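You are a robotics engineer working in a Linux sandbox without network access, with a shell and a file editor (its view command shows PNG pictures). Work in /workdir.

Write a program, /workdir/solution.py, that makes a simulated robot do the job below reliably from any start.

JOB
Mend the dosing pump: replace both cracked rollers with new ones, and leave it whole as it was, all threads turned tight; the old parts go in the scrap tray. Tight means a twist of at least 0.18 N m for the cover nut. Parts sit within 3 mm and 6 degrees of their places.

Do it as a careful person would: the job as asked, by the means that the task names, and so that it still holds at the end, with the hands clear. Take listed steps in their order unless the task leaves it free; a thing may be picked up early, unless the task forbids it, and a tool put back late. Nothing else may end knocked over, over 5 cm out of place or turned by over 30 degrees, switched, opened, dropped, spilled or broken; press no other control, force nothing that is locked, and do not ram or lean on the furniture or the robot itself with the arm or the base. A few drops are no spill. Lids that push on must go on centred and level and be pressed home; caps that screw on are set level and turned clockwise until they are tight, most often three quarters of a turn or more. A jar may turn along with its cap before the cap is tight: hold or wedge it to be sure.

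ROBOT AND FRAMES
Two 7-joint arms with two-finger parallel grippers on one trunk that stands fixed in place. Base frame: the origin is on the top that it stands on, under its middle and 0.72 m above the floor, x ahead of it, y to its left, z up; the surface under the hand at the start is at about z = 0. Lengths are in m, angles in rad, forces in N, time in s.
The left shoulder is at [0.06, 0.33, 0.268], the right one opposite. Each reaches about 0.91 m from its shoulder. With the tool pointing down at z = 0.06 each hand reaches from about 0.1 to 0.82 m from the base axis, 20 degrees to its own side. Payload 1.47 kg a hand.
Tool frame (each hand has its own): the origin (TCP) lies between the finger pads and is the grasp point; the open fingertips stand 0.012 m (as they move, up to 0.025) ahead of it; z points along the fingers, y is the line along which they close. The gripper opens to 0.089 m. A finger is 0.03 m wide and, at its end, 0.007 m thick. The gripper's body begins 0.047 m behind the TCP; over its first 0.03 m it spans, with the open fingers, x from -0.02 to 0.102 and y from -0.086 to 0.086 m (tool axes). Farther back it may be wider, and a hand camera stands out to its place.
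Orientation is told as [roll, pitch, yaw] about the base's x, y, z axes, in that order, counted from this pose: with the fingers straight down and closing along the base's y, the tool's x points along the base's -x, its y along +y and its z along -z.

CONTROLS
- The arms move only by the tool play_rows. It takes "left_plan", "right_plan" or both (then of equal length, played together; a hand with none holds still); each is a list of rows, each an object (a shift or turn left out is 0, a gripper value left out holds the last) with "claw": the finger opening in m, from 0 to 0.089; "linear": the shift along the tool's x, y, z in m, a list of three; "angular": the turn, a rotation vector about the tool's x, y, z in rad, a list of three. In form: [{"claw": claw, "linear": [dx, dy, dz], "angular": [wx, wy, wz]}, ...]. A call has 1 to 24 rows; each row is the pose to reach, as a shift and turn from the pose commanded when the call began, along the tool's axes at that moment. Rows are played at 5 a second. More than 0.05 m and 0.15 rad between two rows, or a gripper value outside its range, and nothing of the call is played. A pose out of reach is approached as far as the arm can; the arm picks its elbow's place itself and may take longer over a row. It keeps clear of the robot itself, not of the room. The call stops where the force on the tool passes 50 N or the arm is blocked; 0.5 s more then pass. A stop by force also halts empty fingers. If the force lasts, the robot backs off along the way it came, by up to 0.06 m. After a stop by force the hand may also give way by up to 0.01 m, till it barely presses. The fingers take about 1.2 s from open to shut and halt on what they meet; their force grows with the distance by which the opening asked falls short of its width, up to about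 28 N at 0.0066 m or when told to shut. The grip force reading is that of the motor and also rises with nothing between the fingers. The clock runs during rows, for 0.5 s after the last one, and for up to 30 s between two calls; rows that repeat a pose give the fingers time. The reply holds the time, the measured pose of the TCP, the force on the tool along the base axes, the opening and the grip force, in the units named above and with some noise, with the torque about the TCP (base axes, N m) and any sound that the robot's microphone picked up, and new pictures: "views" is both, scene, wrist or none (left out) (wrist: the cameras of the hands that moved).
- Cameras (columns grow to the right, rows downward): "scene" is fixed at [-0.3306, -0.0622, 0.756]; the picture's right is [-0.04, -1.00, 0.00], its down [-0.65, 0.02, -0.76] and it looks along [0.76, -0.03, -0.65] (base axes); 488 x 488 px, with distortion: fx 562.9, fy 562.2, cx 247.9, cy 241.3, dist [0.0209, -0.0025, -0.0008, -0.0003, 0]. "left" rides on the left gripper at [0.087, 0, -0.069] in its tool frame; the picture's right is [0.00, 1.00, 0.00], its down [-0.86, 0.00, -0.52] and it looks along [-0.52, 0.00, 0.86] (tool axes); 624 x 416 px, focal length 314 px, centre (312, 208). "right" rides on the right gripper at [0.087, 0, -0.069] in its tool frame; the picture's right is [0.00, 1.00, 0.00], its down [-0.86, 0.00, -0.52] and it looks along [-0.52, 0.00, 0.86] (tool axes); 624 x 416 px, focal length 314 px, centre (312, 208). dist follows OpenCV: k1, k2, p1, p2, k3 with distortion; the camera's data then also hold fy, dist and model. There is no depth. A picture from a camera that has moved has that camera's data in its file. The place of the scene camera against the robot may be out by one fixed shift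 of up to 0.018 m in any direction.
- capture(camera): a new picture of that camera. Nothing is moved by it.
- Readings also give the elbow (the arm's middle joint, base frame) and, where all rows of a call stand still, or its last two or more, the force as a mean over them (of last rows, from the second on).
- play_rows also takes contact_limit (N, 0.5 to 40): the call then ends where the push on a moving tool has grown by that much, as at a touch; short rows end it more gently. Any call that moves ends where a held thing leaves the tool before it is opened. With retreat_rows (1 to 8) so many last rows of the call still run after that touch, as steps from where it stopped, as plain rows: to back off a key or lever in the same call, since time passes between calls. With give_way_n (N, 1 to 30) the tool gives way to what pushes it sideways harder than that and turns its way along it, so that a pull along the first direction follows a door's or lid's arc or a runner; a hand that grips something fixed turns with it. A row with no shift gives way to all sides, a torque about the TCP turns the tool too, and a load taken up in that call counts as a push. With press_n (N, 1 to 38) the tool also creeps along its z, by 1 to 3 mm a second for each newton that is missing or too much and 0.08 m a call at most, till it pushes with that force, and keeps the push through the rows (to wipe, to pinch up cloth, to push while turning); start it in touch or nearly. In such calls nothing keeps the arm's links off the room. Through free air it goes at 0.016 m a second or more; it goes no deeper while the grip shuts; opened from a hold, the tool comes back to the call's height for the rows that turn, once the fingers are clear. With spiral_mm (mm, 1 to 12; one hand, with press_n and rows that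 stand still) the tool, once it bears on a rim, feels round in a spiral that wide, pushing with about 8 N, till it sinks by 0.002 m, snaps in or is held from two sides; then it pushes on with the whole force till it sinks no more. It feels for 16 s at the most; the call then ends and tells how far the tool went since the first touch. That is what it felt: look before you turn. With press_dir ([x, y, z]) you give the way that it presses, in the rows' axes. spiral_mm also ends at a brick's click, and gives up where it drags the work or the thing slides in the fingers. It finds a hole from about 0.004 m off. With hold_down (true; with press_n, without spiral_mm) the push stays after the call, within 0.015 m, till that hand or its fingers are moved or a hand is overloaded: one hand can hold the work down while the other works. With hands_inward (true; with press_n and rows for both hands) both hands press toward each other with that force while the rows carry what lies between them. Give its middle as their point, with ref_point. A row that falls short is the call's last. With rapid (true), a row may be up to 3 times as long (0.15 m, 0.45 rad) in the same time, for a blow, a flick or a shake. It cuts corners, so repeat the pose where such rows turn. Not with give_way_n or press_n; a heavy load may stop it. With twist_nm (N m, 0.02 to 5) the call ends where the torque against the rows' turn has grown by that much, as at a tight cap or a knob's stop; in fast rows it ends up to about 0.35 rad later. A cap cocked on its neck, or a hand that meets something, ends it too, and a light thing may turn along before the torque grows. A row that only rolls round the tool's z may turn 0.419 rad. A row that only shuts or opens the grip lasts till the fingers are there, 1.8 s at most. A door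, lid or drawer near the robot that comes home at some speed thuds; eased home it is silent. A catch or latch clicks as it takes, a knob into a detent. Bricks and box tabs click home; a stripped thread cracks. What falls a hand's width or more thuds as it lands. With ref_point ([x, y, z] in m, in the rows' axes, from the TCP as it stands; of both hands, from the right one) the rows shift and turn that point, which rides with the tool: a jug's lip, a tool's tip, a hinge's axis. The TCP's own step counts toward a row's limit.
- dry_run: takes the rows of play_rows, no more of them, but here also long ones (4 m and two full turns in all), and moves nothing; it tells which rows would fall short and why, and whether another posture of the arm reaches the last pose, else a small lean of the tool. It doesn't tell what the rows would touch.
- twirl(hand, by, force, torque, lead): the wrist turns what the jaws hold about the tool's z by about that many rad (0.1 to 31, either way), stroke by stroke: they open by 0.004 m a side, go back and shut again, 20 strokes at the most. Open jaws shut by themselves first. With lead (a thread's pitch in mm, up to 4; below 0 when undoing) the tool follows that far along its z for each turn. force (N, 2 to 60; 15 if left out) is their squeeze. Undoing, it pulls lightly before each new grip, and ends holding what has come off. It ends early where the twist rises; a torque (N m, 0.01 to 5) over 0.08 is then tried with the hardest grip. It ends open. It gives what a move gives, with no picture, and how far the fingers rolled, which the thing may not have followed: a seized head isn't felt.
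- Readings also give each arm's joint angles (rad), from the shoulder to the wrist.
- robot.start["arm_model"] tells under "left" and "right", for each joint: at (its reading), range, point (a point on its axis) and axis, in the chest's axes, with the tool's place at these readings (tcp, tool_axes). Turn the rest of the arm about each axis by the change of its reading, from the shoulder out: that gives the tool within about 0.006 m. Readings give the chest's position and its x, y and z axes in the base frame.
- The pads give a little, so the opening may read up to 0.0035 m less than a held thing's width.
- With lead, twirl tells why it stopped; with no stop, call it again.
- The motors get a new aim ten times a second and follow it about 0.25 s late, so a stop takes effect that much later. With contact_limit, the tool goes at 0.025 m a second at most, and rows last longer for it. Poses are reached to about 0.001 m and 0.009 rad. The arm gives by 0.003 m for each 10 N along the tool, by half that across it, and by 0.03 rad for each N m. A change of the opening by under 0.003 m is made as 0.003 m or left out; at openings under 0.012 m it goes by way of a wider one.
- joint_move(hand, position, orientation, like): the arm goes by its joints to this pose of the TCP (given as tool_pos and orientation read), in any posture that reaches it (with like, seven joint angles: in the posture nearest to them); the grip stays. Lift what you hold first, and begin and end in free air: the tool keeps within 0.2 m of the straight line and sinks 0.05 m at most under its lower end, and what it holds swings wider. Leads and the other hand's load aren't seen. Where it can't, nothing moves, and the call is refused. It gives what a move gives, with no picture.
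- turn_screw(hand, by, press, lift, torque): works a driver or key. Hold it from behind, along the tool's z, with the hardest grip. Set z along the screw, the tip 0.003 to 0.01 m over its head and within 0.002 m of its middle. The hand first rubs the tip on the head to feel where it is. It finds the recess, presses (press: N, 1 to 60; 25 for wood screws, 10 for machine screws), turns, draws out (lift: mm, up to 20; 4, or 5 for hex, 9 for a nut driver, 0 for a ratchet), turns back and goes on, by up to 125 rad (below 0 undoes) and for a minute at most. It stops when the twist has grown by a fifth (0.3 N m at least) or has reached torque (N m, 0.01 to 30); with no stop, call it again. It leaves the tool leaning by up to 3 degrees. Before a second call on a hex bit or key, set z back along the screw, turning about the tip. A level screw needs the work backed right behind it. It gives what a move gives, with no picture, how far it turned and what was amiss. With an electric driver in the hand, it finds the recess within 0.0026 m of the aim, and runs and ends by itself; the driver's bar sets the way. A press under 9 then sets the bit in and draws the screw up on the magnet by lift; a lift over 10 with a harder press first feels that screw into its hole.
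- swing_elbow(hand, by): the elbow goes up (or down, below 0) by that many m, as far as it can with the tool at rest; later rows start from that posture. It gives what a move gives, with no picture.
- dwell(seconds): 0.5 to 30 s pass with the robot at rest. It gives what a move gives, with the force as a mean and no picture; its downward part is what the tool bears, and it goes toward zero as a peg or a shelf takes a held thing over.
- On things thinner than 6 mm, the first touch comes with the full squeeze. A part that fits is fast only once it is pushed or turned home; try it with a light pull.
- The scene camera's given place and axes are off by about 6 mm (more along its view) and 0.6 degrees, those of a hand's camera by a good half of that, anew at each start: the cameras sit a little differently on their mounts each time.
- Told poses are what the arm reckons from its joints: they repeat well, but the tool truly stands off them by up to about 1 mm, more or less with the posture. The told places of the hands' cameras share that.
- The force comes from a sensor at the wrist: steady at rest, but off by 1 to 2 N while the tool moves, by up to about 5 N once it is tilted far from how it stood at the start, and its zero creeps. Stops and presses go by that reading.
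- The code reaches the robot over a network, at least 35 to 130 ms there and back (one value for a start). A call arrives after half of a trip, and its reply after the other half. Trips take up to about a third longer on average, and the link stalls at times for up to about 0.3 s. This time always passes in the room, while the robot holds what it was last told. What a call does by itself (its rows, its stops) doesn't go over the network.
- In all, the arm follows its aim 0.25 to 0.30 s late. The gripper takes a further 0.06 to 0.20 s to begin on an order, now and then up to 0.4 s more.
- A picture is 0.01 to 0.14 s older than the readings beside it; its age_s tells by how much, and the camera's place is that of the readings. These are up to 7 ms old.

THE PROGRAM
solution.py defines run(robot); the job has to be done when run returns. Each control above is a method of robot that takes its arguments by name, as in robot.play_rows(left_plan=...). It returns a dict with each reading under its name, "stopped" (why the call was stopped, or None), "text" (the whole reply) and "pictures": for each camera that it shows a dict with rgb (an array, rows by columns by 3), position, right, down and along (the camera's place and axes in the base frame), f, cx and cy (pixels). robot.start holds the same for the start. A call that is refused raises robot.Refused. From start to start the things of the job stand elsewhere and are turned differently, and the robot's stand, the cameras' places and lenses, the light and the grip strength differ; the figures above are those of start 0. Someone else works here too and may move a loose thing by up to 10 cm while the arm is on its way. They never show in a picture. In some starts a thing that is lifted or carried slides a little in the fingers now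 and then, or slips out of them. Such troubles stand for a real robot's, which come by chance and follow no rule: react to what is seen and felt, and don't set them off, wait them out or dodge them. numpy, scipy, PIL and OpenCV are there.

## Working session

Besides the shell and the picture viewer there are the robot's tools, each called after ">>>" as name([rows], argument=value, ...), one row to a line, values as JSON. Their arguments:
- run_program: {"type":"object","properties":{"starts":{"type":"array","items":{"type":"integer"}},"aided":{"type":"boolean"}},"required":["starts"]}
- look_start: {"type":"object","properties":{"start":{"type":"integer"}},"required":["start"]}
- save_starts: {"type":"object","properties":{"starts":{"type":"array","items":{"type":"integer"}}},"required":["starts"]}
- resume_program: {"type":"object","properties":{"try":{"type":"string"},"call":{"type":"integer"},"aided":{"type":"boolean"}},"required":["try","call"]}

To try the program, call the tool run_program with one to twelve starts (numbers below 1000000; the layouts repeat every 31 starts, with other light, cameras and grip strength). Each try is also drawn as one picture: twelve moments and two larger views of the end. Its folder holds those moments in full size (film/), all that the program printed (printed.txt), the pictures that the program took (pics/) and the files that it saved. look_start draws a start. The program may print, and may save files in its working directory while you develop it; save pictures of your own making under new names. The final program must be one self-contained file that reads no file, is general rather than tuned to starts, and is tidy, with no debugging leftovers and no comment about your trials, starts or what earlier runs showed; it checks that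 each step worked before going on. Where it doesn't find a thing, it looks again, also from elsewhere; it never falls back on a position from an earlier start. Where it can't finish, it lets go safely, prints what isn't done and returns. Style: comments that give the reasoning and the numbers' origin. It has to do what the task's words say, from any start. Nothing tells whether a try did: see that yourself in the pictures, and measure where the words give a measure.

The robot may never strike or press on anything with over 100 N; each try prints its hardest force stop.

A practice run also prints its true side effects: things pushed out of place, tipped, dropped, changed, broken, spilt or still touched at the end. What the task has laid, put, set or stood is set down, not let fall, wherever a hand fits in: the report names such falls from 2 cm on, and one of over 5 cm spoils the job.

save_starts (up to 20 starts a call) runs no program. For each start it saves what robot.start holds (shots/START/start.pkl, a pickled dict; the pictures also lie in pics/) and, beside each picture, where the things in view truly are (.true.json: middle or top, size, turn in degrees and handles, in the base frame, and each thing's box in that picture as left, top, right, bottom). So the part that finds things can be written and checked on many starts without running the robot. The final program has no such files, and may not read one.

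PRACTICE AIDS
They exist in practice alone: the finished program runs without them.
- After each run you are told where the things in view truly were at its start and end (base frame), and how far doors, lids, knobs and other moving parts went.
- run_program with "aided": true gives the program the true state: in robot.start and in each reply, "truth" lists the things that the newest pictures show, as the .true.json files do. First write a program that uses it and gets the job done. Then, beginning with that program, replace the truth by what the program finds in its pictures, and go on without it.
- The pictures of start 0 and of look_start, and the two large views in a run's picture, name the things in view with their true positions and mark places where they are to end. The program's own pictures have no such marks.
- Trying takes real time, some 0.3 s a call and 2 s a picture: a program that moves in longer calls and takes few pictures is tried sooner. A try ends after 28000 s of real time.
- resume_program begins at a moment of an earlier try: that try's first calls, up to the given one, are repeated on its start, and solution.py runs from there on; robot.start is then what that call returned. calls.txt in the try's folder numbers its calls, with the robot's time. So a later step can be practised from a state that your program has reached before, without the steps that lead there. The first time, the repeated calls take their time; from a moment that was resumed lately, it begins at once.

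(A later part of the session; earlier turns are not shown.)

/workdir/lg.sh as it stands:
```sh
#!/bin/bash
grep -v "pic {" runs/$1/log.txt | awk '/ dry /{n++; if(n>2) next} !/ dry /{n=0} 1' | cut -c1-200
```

>>> run_program(starts=[362,363,364,365,366,367,368,369,370,371,372,373], aided=true)

```text
start 362: the program ran to its end; ended at 1538 s after 1400 calls; force stops 0; side effects: none; picture: runs/053_start362/film.png
truly, at the start (base frame, m): pump tube middle [0.16, -0.15, 0.063], turned -90.0 degrees; roller middle [0.076, -0.254, 0.015], turned -103.0 degrees; roller middle [0.19, 0.07, 0.015], turned -36.0 degrees; rotor bar middle [0.172, -0.15, 0.082], turned -90.0 degrees; pump cover middle [0.162, -0.15, 0.088], turned -90.0 degrees; cover nut middle [0.162, -0.088, 0.118], turned -90.0 degrees; cover nut middle [0.162, -0.212, 0.118], turned -90.0 degrees; scrap top [0.142, 0.184, 0.007], turned 72.0 degrees; leaflet middle [0.495, -0.02, 0.133], turned -100.0 degrees
truly, at the end (base frame, m): pump tube middle [0.16, -0.15, 0.063], turned -90.0 degrees; roller middle [-0.112, -0.214, 0.009], turned -89.0 degrees; roller middle [0.172, -0.129, 0.065], turned -55.0 degrees; rotor bar middle [0.286, -0.025, 0.008], turned -90.0 degrees; pump cover middle [0.326, 0.44, 0.037], turned 0.0 degrees; rotor cap middle [0.221, -0.019, 0.01], turned -80.0 degrees; cover nut middle [0.161, 0.005, 0.012], turned 150.0 degrees; cracked roller middle [0.153, 0.149, 0.019], turned -119.0 degrees; cracked roller middle [0.183, 0.171, 0.019], turned 22.0 degrees; scrap top [0.142, 0.184, 0.007], turned 72.0 degrees; scrap tray middle [0.142, 0.184, 0.018], turned 72.0 degrees; scrap screen middle [0.248, -0.442, 0.017], turned 1.0 degrees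; leaflet middle [0.497, -0.021, 0.133], turned -100.0 degrees; scrap screen middle [0.25, -0.603, 0.017], turned -1.0 degrees
Trying again: the new roller slipped out of the fingers
Trying again: the new roller is not to be seen
LEANT 977 the left wrist leant on something, up to 8 N
Trying again: the new roller is not to be seen
GUARD ABORT
calls 1401 dry 902 robot 1533 s wall 1602 s elbow (0.3378, 'left', 1172)

start 363: the program ran to its end; ended at 871 s after 449 calls; force stops 0; side effects: none; picture: runs/053_start363/film.png
truly, at the start (base frame, m): pump tube middle [0.26, -0.25, 0.063], turned -90.0 degrees; roller middle [0.252, -0.06, 0.015], turned 170.0 degrees; roller middle [0.346, -0.094, 0.015], turned 133.0 degrees; rotor bar middle [0.272, -0.25, 0.082], turned -90.0 degrees; pump cover middle [0.262, -0.25, 0.088], turned -90.0 degrees; rotor cap middle [0.272, -0.25, 0.094], turned -90.0 degrees; cover nut middle [0.262, -0.188, 0.118], turned -90.0 degrees; cover nut middle [0.262, -0.312, 0.118], turned -90.0 degrees; cracked roller middle [0.272, -0.229, 0.065], turned -90.0 degrees; cracked roller middle [0.272, -0.271, 0.065], turned -90.0 degrees; scrap top [0.144, 0.07, 0.006], turned -91.0 degrees; scrap screen middle [0.348, -0.542, 0.017], turned 1.0 degrees; leaflet middle [0.558, -0.125, 0.133], turned -100.0 degrees; scrap tray middle [0.144, 0.07, 0.017], turned -91.0 degrees
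truly, at the end (base frame, m): pump tube middle [0.261, -0.249, 0.063], turned -90.0 degrees; roller middle [0.272, -0.23, 0.065], turned -167.0 degrees; roller middle [0.272, -0.271, 0.065], turned 111.0 degrees; rotor bar middle [0.272, -0.25, 0.082], turned -90.0 degrees; pump cover middle [0.263, -0.112, 0.065], turned -99.0 degrees; rotor cap middle [0.272, -0.25, 0.094], turned -36.0 degrees; cover nut middle [0.14, -0.14, 0.009], turned 143.0 degrees; cover nut middle [0.138, -0.05, 0.009], turned 156.0 degrees; cracked roller middle [0.144, 0.07, 0.018], turned -90.0 degrees; cracked roller middle [0.144, 0.099, 0.018], turned -105.0 degrees; scrap top [0.144, 0.07, 0.006], turned -91.0 degrees; pump barrel middle [0.375, 0.56, 0.049], turned -90.0 degrees; spring middle [0.3, 0.555, 0.028], turned -90.0 degrees; scrap screen middle [0.348, -0.542, 0.017], turned 1.0 degrees; pump lid middle [0.35, 0.675, 0.019], turned -94.0 degrees; scrap screen middle [0.35, -0.703, 0.017], turned -1.0 degrees
Trying again: the new roller slipped out of the fingers
Trying again: the rotor cap slipped out of the fingers
Trying again: the cover slipped out of the fingers
Trying again: the fingers cannot get at the cover
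Trying again: the fingers cannot get at the cover
Trying again: the fingers cannot get at the cover
Stopped: the fingers cannot get at the cover
Not done: fit cover, fit nut, fit nut
calls 449 dry 93 robot 871 s wall 706 s elbow (0.3711, 'left', 335)

start 364: the program ran to its end; ended at 1265 s after 706 calls; force stops 0; side effects: none; picture: runs/053_start364/film.png
truly, at the start (base frame, m): pump tube middle [0.361, -0.276, 0.063], turned -45.0 degrees; roller middle [0.26, -0.365, 0.012], turned 103.0 degrees; rotor bar middle [0.369, -0.267, 0.082], turned -45.0 degrees; pump cover middle [0.362, -0.274, 0.088], turned -45.0 degrees; rotor cap middle [0.369, -0.267, 0.094], turned -45.0 degrees; cover nut middle [0.318, -0.231, 0.118], turned -45.0 degrees; cover nut middle [0.406, -0.318, 0.118], turned -45.0 degrees; cracked roller middle [0.355, -0.253, 0.065], turned -45.0 degrees; cracked roller middle [0.384, -0.282, 0.065], turned -45.0 degrees; scrap top [0.297, -0.102, 0.007], turned 29.0 degrees; leaflet middle [0.509, 0.0, 0.133], turned -45.0 degrees; scrap tray middle [0.297, -0.102, 0.018], turned 29.0 degrees; scrap screen middle [0.629, -0.42, 0.017], turned 46.0 degrees
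truly, at the end (base frame, m): pump tube middle [0.361, -0.276, 0.063], turned -45.0 degrees; roller middle [0.383, -0.282, 0.065], turned 76.0 degrees; roller middle [0.355, -0.253, 0.065], turned 179.0 degrees; rotor bar middle [0.369, -0.268, 0.082], turned -46.0 degrees; pump cover middle [0.362, -0.274, 0.088], turned -45.0 degrees; rotor cap middle [0.369, -0.267, 0.094], turned 111.0 degrees; cover nut middle [0.318, -0.231, 0.124], turned 39.0 degrees; cover nut middle [0.406, -0.318, 0.124], turned 106.0 degrees; cracked roller middle [0.297, -0.102, 0.019], turned -11.0 degrees; cracked roller middle [0.27, -0.116, 0.019], turned 30.0 degrees; scrap top [0.297, -0.102, 0.007], turned 29.0 degrees; scrap tray middle [0.297, -0.102, 0.018], turned 29.0 degrees; scrap screen middle [0.629, -0.42, 0.017], turned 46.0 degrees; leaflet middle [0.509, 0.0, 0.133], turned -45.0 degrees
Trying again: the cracked roller slipped out of the fingers
Trying again: the cracked roller slipped out of the fingers
Trying again: the new roller slipped out of the fingers
Trying again: the new roller slipped out of the fingers
Trying again: the rotor cap slipped out of the fingers
Trying again: the nut slipped out of the fingers
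The pump is mended.
calls 706 dry 185 robot 1265 s wall 1074 s elbow (0.209, 'right', 390)

start 365: the program ran to its end; ended at 940 s after 492 calls; force stops 2, the hardest at 51 N; side effects: none; picture: runs/053_start365/film.png
truly, at the start (base frame, m): pump tube middle [0.26, -0.15, 0.063], turned -90.0 degrees; roller middle [0.146, 0.014, 0.012], turned -93.0 degrees; roller middle [0.092, -0.183, 0.012], turned 39.0 degrees; rotor bar middle [0.272, -0.15, 0.082], turned -90.0 degrees; pump cover middle [0.262, -0.15, 0.088], turned -90.0 degrees; rotor cap middle [0.272, -0.15, 0.094], turned -90.0 degrees; cover nut middle [0.262, -0.088, 0.118], turned -90.0 degrees; cover nut middle [0.262, -0.212, 0.118], turned -90.0 degrees; cracked roller middle [0.272, -0.129, 0.065], turned -90.0 degrees; scrap top [0.255, 0.24, 0.007], turned -90.0 degrees; scrap screen middle [0.348, -0.442, 0.017], turned 1.0 degrees; scrap screen middle [0.35, -0.603, 0.017], turned -1.0 degrees; leaflet middle [0.59, 0.048, 0.133], turned -91.0 degrees
truly, at the end (base frame, m): pump tube middle [0.26, -0.15, 0.063], turned -90.0 degrees; roller middle [0.146, 0.014, 0.012], turned -93.0 degrees; roller middle [0.272, -0.129, 0.065], turned 5.0 degrees; rotor bar middle [0.39, 0.165, 0.008], turned -75.0 degrees; pump cover middle [0.216, 0.079, 0.04], turned 177.0 degrees; rotor cap middle [0.141, -0.145, 0.007], turned -160.0 degrees; cover nut middle [0.39, -0.045, 0.012], turned -79.0 degrees; cover nut middle [0.395, -0.15, 0.012], turned 46.0 degrees; cracked roller middle [0.277, 0.24, 0.019], turned -30.0 degrees; cracked roller middle [0.277, 0.21, 0.019], turned -90.0 degrees; scrap top [0.255, 0.24, 0.007], turned -90.0 degrees;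 leaflet middle [0.59, 0.048, 0.133], turned -91.0 degrees; scrap screen middle [0.35, -0.603, 0.017], turned -1.0 degrees; rinse arm middle [0.257, -0.565, 0.014], turned -90.0 degrees; scrap tray middle [0.255, 0.24, 0.018], turned -90.0 degrees; wash arm middle [0.193, -0.56, 0.016], turned -90.0 degrees
Trying again: the left arm was stopped on its way
Trying again: something is in the way of the fingers at the new roller
Trying again: something is in the way of the fingers at the new roller
Trying again: something is in the way of the fingers at the new roller
Stopped: the new roller slipped out of the fingers
Not done: fit new roller, fit rotor bar, fit rotor cap, fit cover, fit nut, fit nut
calls 492 dry 149 robot 940 s wall 916 s elbow (0.4451, 'left', 73)

start 366: the program ran to its end; ended at 620 s after 363 calls; force stops 0; side effects: none; picture: runs/053_start366/film.png
truly, at the start (base frame, m): pump tube middle [0.26, -0.15, 0.063], turned -90.0 degrees; roller middle [0.192, 0.077, 0.015], turned 105.0 degrees; roller middle [0.111, 0.112, 0.012], turned 18.0 degrees; rotor bar middle [0.272, -0.15, 0.082], turned -90.0 degrees; pump cover middle [0.262, -0.15, 0.088], turned -90.0 degrees; rotor cap middle [0.272, -0.15, 0.094], turned -90.0 degrees; cover nut middle [0.262, -0.088, 0.118], turned -90.0 degrees; cover nut middle [0.262, -0.212, 0.118], turned -90.0 degrees; cracked roller middle [0.272, -0.129, 0.065], turned -90.0 degrees; cracked roller middle [0.272, -0.171, 0.065], turned -90.0 degrees; scrap top [0.255, 0.24, 0.007], turned -90.0 degrees; scrap screen middle [0.348, -0.442, 0.017], turned 1.0 degrees; leaflet middle [0.579, 0.007, 0.133], turned -79.0 degrees; rinse arm middle [0.257, -0.565, 0.014],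 turned -90.0 degrees; scrap screen middle [0.35, -0.603, 0.017], turned -1.0 degrees
truly, at the end (base frame, m): pump tube middle [0.26, -0.15, 0.063], turned -90.0 degrees; roller middle [0.272, -0.129, 0.065], turned 66.0 degrees; roller middle [0.272, -0.17, 0.065], turned 8.0 degrees; rotor bar middle [0.272, -0.15, 0.082], turned -89.0 degrees; pump cover middle [0.262, -0.149, 0.088], turned -90.0 degrees; rotor cap middle [0.272, -0.15, 0.094], turned -90.0 degrees; cover nut middle [0.262, -0.088, 0.124], turned -136.0 degrees; cover nut middle [0.262, -0.212, 0.124], turned -110.0 degrees; cracked roller middle [0.276, 0.241, 0.019], turned -30.0 degrees; cracked roller middle [0.276, 0.211, 0.019], turned -90.0 degrees; scrap top [0.255, 0.24, 0.007], turned -90.0 degrees; scrap screen middle [0.348, -0.442, 0.017], turned 1.0 degrees; scrap screen middle [0.35, -0.603, 0.017], turned -1.0 degrees; rinse arm middle [0.257, -0.565, 0.014], turned -90.0 degrees; leaflet middle [0.579, 0.007, 0.133], turned -79.0 degrees; wash arm middle [0.193, -0.56, 0.016], turned -90.0 degrees
Trying again: the rotor bar slipped out of the fingers
Trying again: the cover slipped out of the fingers
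Trying again: the nut slipped out of the fingers
The pump is mended.
calls 363 dry 58 robot 620 s wall 475 s elbow (0.4259, 'left', 326)

start 367: the program ran to its end; ended at 798 s after 452 calls; force stops 0; side effects: none; picture: runs/053_start367/film.png
truly, at the start (base frame, m): pump tube middle [0.26, -0.15, 0.063], turned -90.0 degrees; roller middle [0.156, 0.103, 0.013], turned 169.0 degrees; roller middle [0.226, -0.003, 0.015], turned -15.0 degrees; rotor bar middle [0.272, -0.15, 0.082], turned -90.0 degrees; pump cover middle [0.262, -0.15, 0.088], turned -90.0 degrees; rotor cap middle [0.272, -0.15, 0.094], turned -90.0 degrees; cover nut middle [0.262, -0.088, 0.118], turned -90.0 degrees; cover nut middle [0.262, -0.212, 0.118], turned -90.0 degrees; cracked roller middle [0.272, -0.171, 0.065], turned -90.0 degrees; scrap top [0.255, 0.24, 0.007], turned -90.0 degrees; leaflet middle [0.592, -0.051, 0.133], turned -101.0 degrees; scrap tray middle [0.255, 0.24, 0.018], turned -90.0 degrees; scrap screen middle [0.348, -0.442, 0.017], turned 1.0 degrees
truly, at the end (base frame, m): pump tube middle [0.26, -0.15, 0.063], turned -90.0 degrees; roller middle [0.272, -0.171, 0.065], turned -157.0 degrees; rotor bar middle [0.272, -0.15, 0.082], turned -90.0 degrees; pump cover middle [0.263, -0.15, 0.088], turned -90.0 degrees; rotor cap middle [0.272, -0.15, 0.094], turned 161.0 degrees; cover nut middle [0.262, -0.088, 0.124], turned -163.0 degrees; cover nut middle [0.262, -0.212, 0.124], turned 93.0 degrees; cracked roller middle [0.279, 0.241, 0.019], turned -47.0 degrees; cracked roller middle [0.279, 0.211, 0.019], turned -89.0 degrees; scrap top [0.255, 0.24, 0.007], turned -90.0 degrees; scrap screen middle [0.348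, -0.442, 0.017], turned 1.0 degrees; scrap screen middle [0.35, -0.603, 0.017], turned -1.0 degrees; leaflet middle [0.592, -0.051, 0.133], turned -101.0 degrees; rinse arm middle [0.257, -0.565, 0.014], turned -90.0 degrees; wash arm middle [0.193, -0.56, 0.016], turned -90.0 degrees
Trying again: the rotor bar slipped out of the fingers
Trying again: the rotor bar slipped out of the fingers
Trying again: the new roller slipped out of the fingers
Trying again: the rotor cap slipped out of the fingers
Trying again: the cover slipped out of the fingers
The pump is mended.
calls 452 dry 84 robot 798 s wall 653 s elbow (0.365, 'left', 175)

start 368: the program ran to its end; ended at 771 s after 448 calls; force stops 0; side effects: none; picture: runs/053_start368/film.png
truly, at the start (base frame, m): pump tube middle [0.26, -0.15, 0.063], turned -90.0 degrees; roller middle [0.182, 0.07, 0.015], turned 119.0 degrees; roller middle [0.115, 0.125, 0.012], turned 123.0 degrees; rotor bar middle [0.272, -0.15, 0.082], turned -90.0 degrees; pump cover middle [0.262, -0.15, 0.088], turned -90.0 degrees; rotor cap middle [0.272, -0.15, 0.094], turned -90.0 degrees; cover nut middle [0.262, -0.088, 0.118], turned -90.0 degrees; cover nut middle [0.262, -0.212, 0.118], turned -90.0 degrees; cracked roller middle [0.272, -0.129, 0.065], turned -90.0 degrees; cracked roller middle [0.272, -0.171, 0.065], turned -90.0 degrees; scrap top [0.255, 0.24, 0.007], turned -90.0 degrees; scrap screen middle [0.348, -0.442, 0.017], turned 1.0 degrees; leaflet middle [0.55, 0.055, 0.133], turned -90.0 degrees; scrap tray middle [0.255, 0.24, 0.018], turned -90.0 degrees; rinse arm middle [0.257, -0.565, 0.014], turned -90.0 degrees; scrap screen middle [0.35, -0.603, 0.017], turned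 -1.0 degrees
truly, at the end (base frame, m): pump tube middle [0.261, -0.15, 0.063], turned -90.0 degrees; roller middle [0.272, -0.129, 0.065], turned 57.0 degrees; roller middle [0.272, -0.171, 0.065], turned 104.0 degrees; rotor bar middle [0.272, -0.15, 0.082], turned -91.0 degrees; pump cover middle [0.263, -0.15, 0.088], turned -90.0 degrees; rotor cap middle [0.272, -0.15, 0.094], turned -91.0 degrees; cover nut middle [0.262, -0.088, 0.124], turned -52.0 degrees; cover nut middle [0.262, -0.212, 0.124], turned 21.0 degrees; cracked roller middle [0.279, 0.242, 0.019], turned -31.0 degrees; cracked roller middle [0.277, 0.213, 0.016], turned 180.0 degrees; scrap screen middle [0.348, -0.442, 0.017], turned 1.0 degrees; scrap screen middle [0.35, -0.603, 0.017], turned -1.0 degrees; rinse arm middle [0.257, -0.565, 0.014], turned -90.0 degrees; wash arm middle [0.193, -0.56, 0.016], turned -90.0 degrees; leaflet middle [0.55, 0.055, 0.133], turned -90.0 degrees
Trying again: the cracked roller slipped out of the fingers
Trying again: the cover slipped out of the fingers
Trying again: the nut slipped out of the fingers
Trying again: the nut slipped out of the fingers
The pump is mended.
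calls 448 dry 74 robot 771 s wall 603 s elbow (0.3771, 'left', 386)

start 369: the program ran to its end; ended at 730 s after 395 calls; force stops 0; side effects: none; picture: runs/053_start369/film.png
truly, at the start (base frame, m): pump tube middle [0.26, -0.15, 0.063], turned -90.0 degrees; roller middle [0.204, -0.023, 0.015], turned -42.0 degrees; roller middle [0.246, 0.004, 0.015], turned -95.0 degrees; rotor bar middle [0.272, -0.15, 0.082], turned -90.0 degrees; pump cover middle [0.262, -0.15, 0.088], turned -90.0 degrees; rotor cap middle [0.272, -0.15, 0.094], turned -90.0 degrees; cover nut middle [0.262, -0.088, 0.118], turned -90.0 degrees; cover nut middle [0.262, -0.212, 0.118], turned -90.0 degrees; cracked roller middle [0.272, -0.171, 0.065], turned -90.0 degrees; scrap top [0.255, 0.24, 0.007], turned -90.0 degrees; scrap screen middle [0.348, -0.442, 0.017], turned 1.0 degrees; leaflet middle [0.603, 0.01, 0.133], turned -83.0 degrees
truly, at the end (base frame, m): pump tube middle [0.26, -0.15, 0.063], turned -90.0 degrees; roller middle [0.272, -0.17, 0.065], turned -171.0 degrees; rotor bar middle [0.272, -0.15, 0.082], turned -90.0 degrees; pump cover middle [0.262, -0.15, 0.088], turned -89.0 degrees; rotor cap middle [0.272, -0.15, 0.094], turned -91.0 degrees; cover nut middle [0.262, -0.088, 0.124], turned -97.0 degrees; cover nut middle [0.262, -0.212, 0.124], turned 162.0 degrees; cracked roller middle [0.277, 0.243, 0.019], turned -30.0 degrees; cracked roller middle [0.277, 0.213, 0.019], turned -90.0 degrees; scrap screen middle [0.348, -0.442, 0.017], turned 1.0 degrees; scrap screen middle [0.35, -0.603, 0.017], turned -1.0 degrees; rinse arm middle [0.257, -0.565, 0.014], turned -90.0 degrees; wash arm middle [0.193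, -0.56, 0.016], turned -90.0 degrees
Trying again: the new roller slipped out of the fingers
Trying again: the rotor bar slipped out of the fingers
The pump is mended.
calls 395 dry 72 robot 730 s wall 666 s elbow (0.281, 'left', 293)

start 370: the program ran to its end; ended at 752 s after 443 calls; force stops 0; side effects: none; picture: runs/053_start370/film.png
truly, at the start (base frame, m): pump tube middle [0.16, -0.15, 0.063], turned -90.0 degrees; roller middle [0.011, 0.109, 0.012], turned -95.0 degrees; rotor bar middle [0.172, -0.15, 0.082], turned -90.0 degrees; pump cover middle [0.162, -0.15, 0.088], turned -90.0 degrees; cover nut middle [0.162, -0.088, 0.118], turned -90.0 degrees; cover nut middle [0.162, -0.212, 0.118], turned -90.0 degrees; scrap top [0.145, 0.169, 0.007], turned -52.0 degrees; leaflet middle [0.49, 0.017, 0.133], turned -97.0 degrees; scrap screen middle [0.248, -0.442, 0.017], turned 1.0 degrees; scrap screen middle [0.25, -0.603, 0.017], turned -1.0 degrees
truly, at the end (base frame, m): pump tube middle [0.16, -0.15, 0.063], turned -90.0 degrees; roller middle [0.172, -0.13, 0.065], turned 138.0 degrees; roller middle [0.172, -0.171, 0.065], turned -145.0 degrees; rotor bar middle [0.172, -0.15, 0.082], turned -90.0 degrees; pump cover middle [0.162, -0.15, 0.088], turned -89.0 degrees; rotor cap middle [0.172, -0.15, 0.094], turned -99.0 degrees; cover nut middle [0.162, -0.088, 0.124], turned -164.0 degrees; cover nut middle [0.162, -0.212, 0.124], turned -136.0 degrees; cracked roller middle [0.145, 0.131, 0.019], turned -60.0 degrees; cracked roller middle [0.18, 0.159, 0.019], turned -60.0 degrees; scrap top [0.145, 0.169, 0.007], turned -52.0 degrees; scrap screen middle [0.248, -0.442, 0.017], turned 1.0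 degrees; scrap screen middle [0.25, -0.603, 0.017], turned -1.0 degrees
Trying again: the rotor bar slipped out of the fingers
Trying again: the nut slipped out of the fingers
The pump is mended.
calls 443 dry 73 robot 752 s wall 611 s elbow (0.425, 'left', 63)

start 371: the program ran to its end; ended at 560 s after 310 calls; force stops 0; side effects: none; picture: runs/053_start371/film.png
truly, at the start (base frame, m): pump tube middle [0.21, -0.2, 0.063], turned -90.0 degrees; roller middle [0.33, -0.123, 0.015], turned -36.0 degrees; roller middle [0.205, 0.024, 0.015], turned 162.0 degrees; rotor bar middle [0.222, -0.2, 0.082], turned -90.0 degrees; pump cover middle [0.212, -0.2, 0.088], turned -90.0 degrees; rotor cap middle [0.222, -0.2, 0.094], turned -90.0 degrees; cover nut middle [0.212, -0.138, 0.118], turned -90.0 degrees; cover nut middle [0.212, -0.262, 0.118], turned -90.0 degrees; cracked roller middle [0.222, -0.179, 0.065], turned -90.0 degrees; cracked roller middle [0.222, -0.221, 0.065], turned -90.0 degrees; scrap top [0.131, 0.142, 0.007], turned -55.0 degrees; leaflet middle [0.559, -0.079, 0.133], turned -91.0 degrees; scrap screen middle [0.298, -0.492, 0.017], turned 1.0 degrees; scrap screen middle [0.3, -0.653, 0.017], turned -1.0 degrees; rinse arm middle [0.207, -0.615, 0.014], turned -90.0 degrees
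truly, at the end (base frame, m): pump tube middle [0.21, -0.2, 0.063], turned -90.0 degrees; roller middle [0.222, -0.22, 0.065], turned -145.0 degrees; roller middle [0.222, -0.179, 0.065], turned 133.0 degrees; rotor bar middle [0.222, -0.201, 0.082], turned -90.0 degrees; pump cover middle [0.212, -0.2, 0.088], turned -90.0 degrees; rotor cap middle [0.222, -0.2, 0.094], turned -99.0 degrees; cover nut middle [0.212, -0.138, 0.124], turned 3.0 degrees; cover nut middle [0.212, -0.262, 0.124], turned 23.0 degrees; cracked roller middle [0.15, 0.117, 0.019], turned -60.0 degrees; cracked roller middle [0.114, 0.129, 0.019], turned -30.0 degrees; scrap top [0.131, 0.142, 0.007], turned -55.0 degrees; scrap screen middle [0.298, -0.492, 0.017], turned 1.0 degrees; scrap screen middle [0.3, -0.653, 0.017], turned -1.0 degrees; rinse arm middle [0.207, -0.615, 0.014], turned -90.0 degrees; leaflet middle [0.559, -0.079, 0.133], turned -91.0 degrees
Trying again: the nut slipped out of the fingers
The pump is mended.
calls 310 dry 44 robot 560 s wall 420 s elbow (0.4429, 'left', 73)

start 372: the program ran to its end; ended at 548 s after 310 calls; force stops 0; side effects: none; picture: runs/053_start372/film.png
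truly, at the start (base frame, m): pump tube middle [0.361, -0.205, 0.063], turned -45.0 degrees; roller middle [0.182, -0.208, 0.012], turned -163.0 degrees; roller middle [0.219, -0.136, 0.015], turned -68.0 degrees; rotor bar middle [0.369, -0.197, 0.082], turned -45.0 degrees; pump cover middle [0.362, -0.204, 0.088], turned -45.0 degrees; rotor cap middle [0.369, -0.197, 0.094], turned -45.0 degrees; cover nut middle [0.318, -0.16, 0.118], turned -45.0 degrees; cover nut middle [0.406, -0.248, 0.118], turned -45.0 degrees; cracked roller middle [0.355, -0.182, 0.065], turned -45.0 degrees; cracked roller middle [0.384, -0.211, 0.065], turned -45.0 degrees; scrap top [0.245, -0.001, 0.007], turned 23.0 degrees; scrap tray middle [0.245, -0.001, 0.018], turned 23.0 degrees; leaflet middle [0.49, 0.145, 0.133], turned -53.0 degrees
truly, at the end (base frame, m): pump tube middle [0.361, -0.205, 0.063], turned -45.0 degrees; roller middle [0.384, -0.211, 0.065], turned -148.0 degrees; roller middle [0.355, -0.182, 0.065], turned -55.0 degrees; rotor bar middle [0.369, -0.197, 0.082], turned -45.0 degrees; pump cover middle [0.362, -0.204, 0.088], turned -45.0 degrees; rotor cap middle [0.369, -0.197, 0.094], turned -36.0 degrees; cover nut middle [0.318, -0.16, 0.124], turned -156.0 degrees; cover nut middle [0.406, -0.248, 0.124], turned 71.0 degrees; cracked roller middle [0.244, -0.002, 0.019], turned -30.0 degrees; cracked roller middle [0.217, -0.013, 0.019], turned -168.0 degrees; scrap top [0.245, -0.001, 0.007], turned 23.0 degrees; scrap screen middle [0.629, -0.349, 0.017], turned 46.0 degrees; scrap tray middle [0.245, -0.001, 0.018], turned 23.0 degrees; leaflet middle [0.49, 0.145, 0.133], turned -53.0 degrees
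Trying again: the rotor bar slipped out of the fingers
LEANT 148 the left forearm leant on something, up to 97 N
Trying again: the left arm was stopped on its way
The pump is mended.
calls 310 dry 46 robot 548 s wall 415 s elbow (0.4149, 'left', 133)

start 373: the program ran to its end; ended at 1045 s after 714 calls; force stops 0; side effects: none; picture: runs/053_start373/film.png
truly, at the start (base frame, m): pump tube middle [0.16, -0.1, 0.063], turned -90.0 degrees; roller middle [0.003, -0.145, 0.012], turned -178.0 degrees; roller middle [0.285, -0.092, 0.015], turned 172.0 degrees; rotor bar middle [0.172, -0.1, 0.082], turned -90.0 degrees; pump cover middle [0.162, -0.1, 0.088], turned -90.0 degrees; rotor cap middle [0.172, -0.1, 0.094], turned -90.0 degrees; cover nut middle [0.162, -0.038, 0.118], turned -90.0 degrees; cover nut middle [0.162, -0.162, 0.118], turned -90.0 degrees; cracked roller middle [0.172, -0.079, 0.065], turned -90.0 degrees; cracked roller middle [0.172, -0.121, 0.065], turned -90.0 degrees; scrap top [0.087, 0.162, 0.007], turned -54.0 degrees; leaflet middle [0.502, 0.056, 0.133], turned -94.0 degrees; scrap tray middle [0.087, 0.162, 0.018], turned -54.0 degrees
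truly, at the end (base frame, m): pump tube middle [0.16, -0.1, 0.063], turned -90.0 degrees; roller middle [0.172, -0.08, 0.065], turned 63.0 degrees; roller middle [0.172, -0.121, 0.065], turned 97.0 degrees; rotor bar middle [0.172, -0.099, 0.082], turned -90.0 degrees; pump cover middle [0.163, -0.1, 0.088], turned -90.0 degrees; rotor cap middle [0.172, -0.1, 0.094], turned -95.0 degrees; cover nut middle [0.162, -0.038, 0.124], turned 4.0 degrees; cover nut middle [0.162, -0.162, 0.124], turned 129.0 degrees; cracked roller middle [0.087, 0.123, 0.019], turned -60.0 degrees; cracked roller middle [0.122, 0.151, 0.019], turned 150.0 degrees; scrap top [0.087, 0.162, 0.007], turned -54.0 degrees; scrap screen middle [0.248, -0.392, 0.017], turned 1.0 degrees; scrap screen middle [0.25, -0.553, 0.017], turned -1.0 degrees; leaflet middle [0.459, -0.82, 0.133], turned -90.0 degrees; scrap tray middle [0.087, 0.162, 0.018], turned -54.0 degrees
Trying again: the rotor bar slipped out of the fingers
Trying again: the left arm cannot get to [0.051 0.135 0.027]
Trying again: the new roller slipped out of the fingers
Trying again: the rotor cap does not go home
Trying again: the nut slipped out of the fingers
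The pump is mended.
calls 714 dry 254 robot 1045 s wall 962 s elbow (0.2639, 'left', 678)
```

```bash
cd /workdir; ./lg.sh 053_start372 | grep -B26 -A22 "LEANT" | cut -c1-250; echo ======; ./lg.sh 053_start365 | grep -A75 -m1 "pick_up new roller" | cut -c1-250
```

```text
[121 257s]   approach -> ([85.0, -135.0, 86.0], 150, 0.0, 0.0, 'room', [40.0, 40.0, 40.0], 'q', [1.3, 0.2, 0.2, 2.2, -0.0, 0.8, 1.0])
[122 259s]    play_rows {'contact_limit': 3} stopped in row 7 (left hand): the force on the tool changed by as much as w [] p [85.3, -133.6, 89.4] F [0.6, 0.1, -1.8] w 0.0122
[122 259s]   lower -> (19.2, 'F', [0.6, 0.1, -1.8])
[124 261s] take_out rotor cap
[127 266s]   approach -> ([369.0, -197.0, 115.0], 135, 0.0, 0.0, 'room', [6.0, 40.0, 40.0], 'q', [1.1, 0.5, -0.0, 1.5, 0.0, 1.1, 0.2])
[128 269s]   lower -> (-0.4, 'F', [0.7, 0.2, -0.1])
[129 270s]   close_on -> ([0.2, -0.0, 14.0], 'err [-0.3, 0.4, 0.0] tilt 0 dyaw -0', 0.0179)
[130 272s]    play_rows {'contact_limit': 25} None ['heard: pop'] p [368.4, -197.2, 135.4] F [0.5, 0.3, -0.3] w 0.0179
[130 272s] lay_aside rotor cap
[130 272s]   free_spots -> [([410.0, -80.0], 0), ([260.0, -285.0], 0), ([345.0, 75.0], 0)]
[130 272s]   ranked 261 of 360 1.7 s
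[132 278s]   approach -> ([495.0, -160.0, 27.0], -160, 0.0, 0.0, 'room', [24.0, 40.0, 40.0], 'q', [1.0, 0.8, -0.2, 1.3, 0.2, 1.0, 1.1])
[133 281s]    play_rows {'contact_limit': 3} stopped in row 7 (left hand): the force on the tool changed by as much as w [] p [495.3, -160.1, 30.0] F [0.5, 0.6, 0.7] w 0.0179
[133 281s]   lower -> (18.9, 'F', [0.5, 0.6, 0.7])
[135 284s] take_out rotor bar
[138 289s]   approach -> ([369.0, -197.0, 104.0], 135, 0.0, 0.0, 'room', [7.0, 40.0, 40.0], 'q', [1.0, 0.5, -0.0, 1.5, 0.0, 1.1, 0.2])
[139 292s]   lower -> (-0.4, 'F', [0.6, 0.8, -0.2])
[140 293s]   close_on -> ([0.0, -0.0, 16.2], 'err [-0.3, 0.4, 0.0] tilt 0 dyaw -0', 0.0201)
[141 295s] lay_aside rotor bar
[141 295s]   free_spots -> [([330.0, 95.0], 135), ([330.0, 95.0], 120), ([330.0, 95.0], 150)]
[141 295s]   ranked 245 of 292 1.4 s
[143 295s]   TESTDROP rotor bar z 175.6
[144 302s]    play_rows {} test drop [] p [199.7, 125.3, 82.9] F [0.8, 0.5, 0.1] w 0.0
[144 302s]  FAIL lay_aside the rotor bar slipped out of the fingers
Trying again: the rotor bar slipped out of the fingers
[144 302s] search rotor bar
LEANT 148 the left forearm leant on something, up to 97 N
[148 312s]    play_rows {} stopped in row 4 (left hand): the arm was blocked (forearm on something outside); the commanded pose is now the measured one [] p [263.5, 125.4, 295.7] F [0.6, 0.0, 0.0] w 0
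[148 312s]  FAIL search the left arm was stopped on its way
Trying again: the left arm was stopped on its way
[148 312s] search rotor bar
[149 314s]    swing_elbow [0.653, -0.672, -0.093, 2.456, 0.271, 1.381, -1.662]
[149 314s]    swing_elbow {'hand': 'left', 'by': 0.15} None ['left hand out of reach, approached as far as the arm can: row 1'] p [263.3, 125.3, 295.9] F [0.5, 0.0, 0.1] w 0.0399
[151 317s]   approach -> ([290.0, 125.0, 300.0], 0, 0.45, 0.0, 'room', [40.0, 40.0, 40.0], 'q', [0.9, -0.3, -0.3, 2.1, 0.2, 1.7, -2.5])
[152 317s]   suspects -> [([202.0, 118.0, 6.0], (1.79)), ([191.0, 113.0, 6.0], (1.79)), ([211.0, 122.0, 6.0], (1.79)), ([377.0, -187.0, 56.0], (0.41))]
[152 317s]   ranked 82 of 108 0.3 s
[154 324s]   approach -> ([204.0, 118.0, 120.0], 0, 0, 0.0, 'room', [40.0, 40.0, 40.0], 'q', [0.9, -0.6, 0.1, 2.9, 0.0, 0.8, -2.2])
[155 324s]   ranked 32 of 44 0.1 s
[157 328s]   approach -> ([202.0, 120.0, 120.0], 80, 0, 0.0, 'room', [40.0, 40.0, 40.0], 'q', [0.7, -0.7, 0.4, 2.9, 0.3, 0.9, -1.0])
[158 328s]   ranked 16 of 28 0.1 s
[160 332s]   approach -> ([200.0, 119.0, 120.0], 160, 0, 0.0, 'room', [40.0, 40.0, 40.0], 'q', [0.4, -0.8, 0.7, 2.9, 0.5, 1.0, 0.2])
[161 332s]   examine -> (3, [204.0, 119.0, 8.0], 'tilt', 2, 'merit', (1.67), 'err [-0.4, 0.1, -4.8] tilt 0 dyaw -9')
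[161 332s]   search -> ('bench', [203.7, 118.9, 11.5])
[161 332s] take_out cracked roller
[164 339s]   approach -> ([354.0, -182.0, 90.0], 135, 0.0, 0.0, 'room', [-6.0, 40.0, 40.0], 'q', [0.4, 0.6, 0.8, 1.6, -0.5, 1.1, 0.6])
[165 342s]   lower -> (0.7, 'F', [0.6, 0.2, 0.1])
[166 343s]   close_on -> ([0.1, 0.0, 13.2], 'err [-0.7, -0.0, 0.0] tilt 0 dyaw -0', 0.0179)
[167 346s] scrap cracked roller
[167 346s]   ranked 68 of 180 0.9 s
======
[169 332s] pick_up new roller
[169 332s]   ranked 229 of 468 2.9 s
[172 341s]   approach -> ([92.0, -183.0, 37.0], 120, 0.0, 0.0, 'room', [25.0, 40.0, 23.0], 'q', [0.8, 0.4, 0.7, 2.0, -0.4, 0.8, 0.7])
[173 341s]   recognise -> (True, [92.1, -183.3, 24.0], 'err [0.1, -0.3, -0.0] tilt 0 dyaw 51')
[175 344s]   lower -> (0.5, 'F', [-0.1, 0.0, -0.2])
[176 344s]   seen shows [0.2, 0.6, 0.0] 0.49 err [0.1, -0.3, -0.0] tilt 0 dyaw 51
[177 346s]   close_on -> ([1.0, 0.0, 13.1], 'err [0.1, -0.3, -0.0] tilt 0 dyaw 51', 0.0175)
[178 347s] put_in new roller
[180 350s]   approach -> ([272.0, -129.0, 90.0], 90, 0.0, 0.0, 'room', [-5.0, 40.0, 40.0], 'q', [0.4, 0.3, 0.8, 2.0, -0.3, 0.9, -0.2])
[181 350s]   seen check_grip [0.5, 0.2, 0.0] 0.98 err [-0.5, -1.1, 0.7] tilt 0 dyaw 81
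[182 352s]   lower -> (2.0, 'F', [0.1, 0.8, 2.2])
[185 355s]   seen shows [0.3, 0.2, 0.0] 0.79 err [0.1, 0.1, 0.0] tilt 0 dyaw 80
[185 355s] pick_up new roller
[185 355s]   ranked 129 of 468 3.0 s
[187 360s]    swing_elbow [0.799, 0.243, 0.356, 2.042, -0.11, 0.874, -0.354]
[187 360s]    swing_elbow {'hand': 'left', 'by': 0.15} None ['left hand out of reach, approached as far as the arm can: row 1'] p [271.7, -128.9, 133.6] F [-0.1, 0.5, -0.5] w 0.0357
[189 365s]    play_rows {} stopped in row 16 (left hand): the force on the tool passed its limit at 50 N (the readings are from after the stop); the commanded pose is now the measured one [] p [145.5,
[189 365s]  FAIL pick_up the left arm was stopped on its way
Trying again: the left arm was stopped on its way
[189 365s] pick_up new roller
[189 365s]   ranked 129 of 468 2.8 s
[191 369s]   approach -> ([146.0, 13.0, 37.0], 160, 0.0, 0.0, 'room', [19.0, 40.0, 35.0], 'q', [0.8, -0.2, 0.5, 2.7, 0.2, 0.6, 0.8])
[192 369s]   recognise -> (True, [146.2, 13.7, 24.0], 'err [0.2, -0.3, -0.0] tilt 0 dyaw 3')
[193 370s]    play_rows {} stopped in row 2 (left hand): the force on the tool passed its limit at 51 N (the readings are from after the stop); the commanded pose is now the measured one [] p [145.4, 
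[194 372s]    play_rows {'contact_limit': 4} stopped in row 2 (left hand): the force on the tool changed by as much as w [] p [145.7, 10.9, 84.4] F [-1.1, -0.5, 1.4] w 0.0403
[195 372s]    play_rows {'contact_limit': 6} stopped in row 2 (left hand): the force on the tool changed by as much as w [] p [145.2, 11.3, 84.3] F [0.1, 0.2, -0.3] w 0.0403
[195 372s]   lower -> (47.8, 'F', [0.1, 0.2, -0.3])
[196 374s]  FAIL pick_up something is in the way of the fingers at the new roller
Trying again: something is in the way of the fingers at the new roller
[196 374s] search new roller
[199 381s]   approach -> ([236.0, 14.0, 300.0], 0, 0.45, 0.0, 'room', [40.0, 40.0, 40.0], 'q', [1.5, -0.2, -0.6, 2.0, 0.2, 1.6, -2.2])
[200 381s]   suspects -> [([216.0, -117.0, 87.0], (1.08)), ([241.0, -211.0, 63.0], (0.98)), ([259.0, -53.0, 24.0], (0.97)), ([275.0, -210.0, 63.0], (0.82))]
[200 381s]   ranked 88 of 108 0.1 s
[202 394s]   approach -> ([227.0, -121.0, 180.0], -20, 0, 0.0, 'room', [35.0, 40.0, 40.0], 'q', [1.6, 0.1, -0.4, 2.1, 0.0, 1.0, -2.3])
[203 394s]   ranked 30 of 44 0.0 s
[205 398s]   approach -> ([222.0, -106.0, 180.0], 60, 0, 0.0, 'room', [37.0, 40.0, 40.0], 'q', [1.6, 0.0, -0.4, 2.1, 0.0, 1.0, -0.9])
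[206 398s]   ranked 22 of 28 0.0 s
[208 402s]   approach -> ([207.0, -109.0, 180.0], 140, 0, 0.0, 'room', [40.0, 40.0, 40.0], 'q', [1.6, 0.0, -0.3, 2.2, 0.0, 1.0, 0.5])
[209 402s]   examine -> (3, [213.0, -118.0, 72.0], 'tilt', 87, 'merit', (0.64), 'err [-59.2, 12.4, -4.8] tilt 0 dyaw 80')
[209 402s]   ranked 54 of 108 0.2 s
[211 409s]   approach -> ([253.0, -211.0, 156.0], 0, 0, 0.0, 'room', [16.0, 40.0, 40.0], 'q', [1.3, 0.4, -0.1, 1.7, 0.1, 1.0, -2.0])
[212 409s]   ranked 22 of 44 0.1 s
[214 412s]   approach -> ([238.0, -228.0, 220.0], 80, 0, 0.0, 'room', [40.0, 40.0, 40.0], 'q', [1.5, 0.4, -0.3, 1.5, 0.1, 1.2, -0.6])
[215 412s]   ranked 17 of 28 0.0 s
[217 418s]   approach -> ([255.0, -200.0, 220.0], -140, 0, 0.0, 'room', [40.0, 40.0, 40.0], 'q', [1.8, 0.4, -0.7, 1.6, 0.3, 1.2, 1.7])
[218 418s]   examine -> (3, [242.0, -221.0, 65.0], 'tilt', 87, 'merit', (0.72), 'err [-30.1, -91.4, -11.6] tilt 0 dyaw 80')
[218 418s]   ranked 59 of 108 0.4 s
[219 421s]    swing_elbow [1.649, 0.361, -0.513, 1.646, 0.19, 1.183, 1.789]
[219 421s]    swing_elbow {'hand': 'left', 'by': 0.15} None ['left hand out of reach, approached as far as the arm can: row 1'] p [254.9, -199.5, 220.0] F [-0.3, 0.3, -0.7] w 0.0403
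[221 425s]   approach -> ([253.0, -43.0, 117.0], 120, 0, 0.0, 'room', [20.0, 40.0, 40.0], 'q', [1.5, 0.0, -0.4, 2.4, 0.0, 0.8, 0.0])
[222 425s]   ranked 18 of 44 0.1 s
[224 429s]   approach -> ([246.0, -65.0, 181.0], 40, 0, 0.0, 'room', [35.0, 40.0, 40.0], 'q', [1.5, -0.1, -0.4, 2.2, -0.0, 1.0, -1.3])
[225 429s]   ranked 13 of 28 0.1 s
[227 435s]   approach -> ([276.0, -47.0, 181.0], -160, 0, 0.0, 'room', [35.0, 40.0, 40.0], 'q', [1.3, -0.1, -0.2, 2.3, -0.0, 0.9, 1.4])
[228 435s]   examine -> (3, [237.0, -45.0, 115.0], 'tilt', 75, 'merit', (0.3), 'err [-35.4, 84.6, 37.9] tilt 0 dyaw 80')
[231 444s]   approach -> ([230.0, 14.0, 300.0], 0, 0.45, 0.0, 'room', [40.0, 40.0, 40.0], 'q', [2.3, -0.7, -1.1, 2.0, -0.2, 1.5, -1.8])
[232 444s]   suspects -> [([216.0, -116.0, 87.0], (1.32)), ([239.0, -192.0, 82.0], (0.99)), ([145.0, 13.0, 13.0], (0.96)), ([278.0, -209.0, 63.0], (0.81))]
[232 444s]   ranked 76 of 108 0.2 s
[233 457s]    swing_elbow [1.843, -0.311, -0.869, 2.047, 0.145, 1.541, -2.129]
[233 457s]    swing_elbow {'hand': 'left', 'by': 0.15} None ['left hand out of reach, approached as far as the arm can: row 1'] p [229.8, 13.6, 300.2] F [0.0, 0.6, -0.5] w 0.0403
[235 460s]   approach -> ([250.0, -188.0, 175.0], 20, 0, 0.0, 'room', [29.0, 40.0, 40.0], 'q', [1.9, 0.4, -0.7, 1.8, 0.3, 1.1, -1.8])
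[236 460s]   ranked 32 of 44 0.1 s
[237 461s]    swing_elbow [1.684, 0.36, -0.525, 1.784, 0.201, 1.051, -1.71]
[237 461s]    swing_elbow {'hand': 'left', 'by': 0.15} None ['left hand out of reach, approached as far as the arm can: row 1'] p [248.9, -188.7, 176.1] F [-0.2, 0.1, -0.4] w 0.0403
[239 465s]   approach -> ([237.0, -181.0, 175.0], 100, 0, 0.0, 'room', [33.0, 40.0, 40.0], 'q', [1.9, 0.4, -0.7, 1.8, 0.3, 1.0, -0.3])
[240 465s]   ranked 24 of 28 0.0 s
[241 466s]    swing_elbow [1.625, 0.305, -0.431, 1.84, 0.15, 1.026, -0.262]
[241 466s]    swing_elbow {'hand': 'left', 'by': 0.15} None ['left hand out of reach, approached as far as the arm can: row 1'] p [237.1, -180.9, 175.0] F [-0.1, 0.2, -0.7] w 0.0403
[243 470s]   approach -> ([227.0, -192.0, 175.0], -180, 0, 0.0, 'room', [32.0, 40.0, 40.0], 'q', [1.7, 0.4, -0.6, 1.8, 0.2, 1.1, 1.1])
[244 470s]   examine -> (3, [235.0, -209.0, 61.0], 'tilt', 85, 'merit', (0.66), 'err [-37.0, -79.5, -16.1] tilt 0 dyaw 80')
[244 470s]   ranked 65 of 108 0.5 s
[246 475s]   approach -> ([134.0, 17.0, 106.0], 160, 0, 0.0, 'room', [40.0, 40.0, 24.0], 'q', [1.9, -0.3, -0.6, 2.7, -0.3, 0.7, 1.2])
[247 475s]   ranked 27 of 44 0.2 s
[249 479s]   approach -> ([147.0, 25.0, 106.0], 80, 0, 0.0, 'room', [28.0, 40.0, 28.0], 'q', [2.1, -0.4, -0.8, 2.7, -0.5, 0.8, -0.1])
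[250 479s]   ranked 17 of 28 0.1 s
[251 481s]    swing_elbow [1.408, -0.316, -0.122, 2.745, -0.058, 0.71, -0.408]
```

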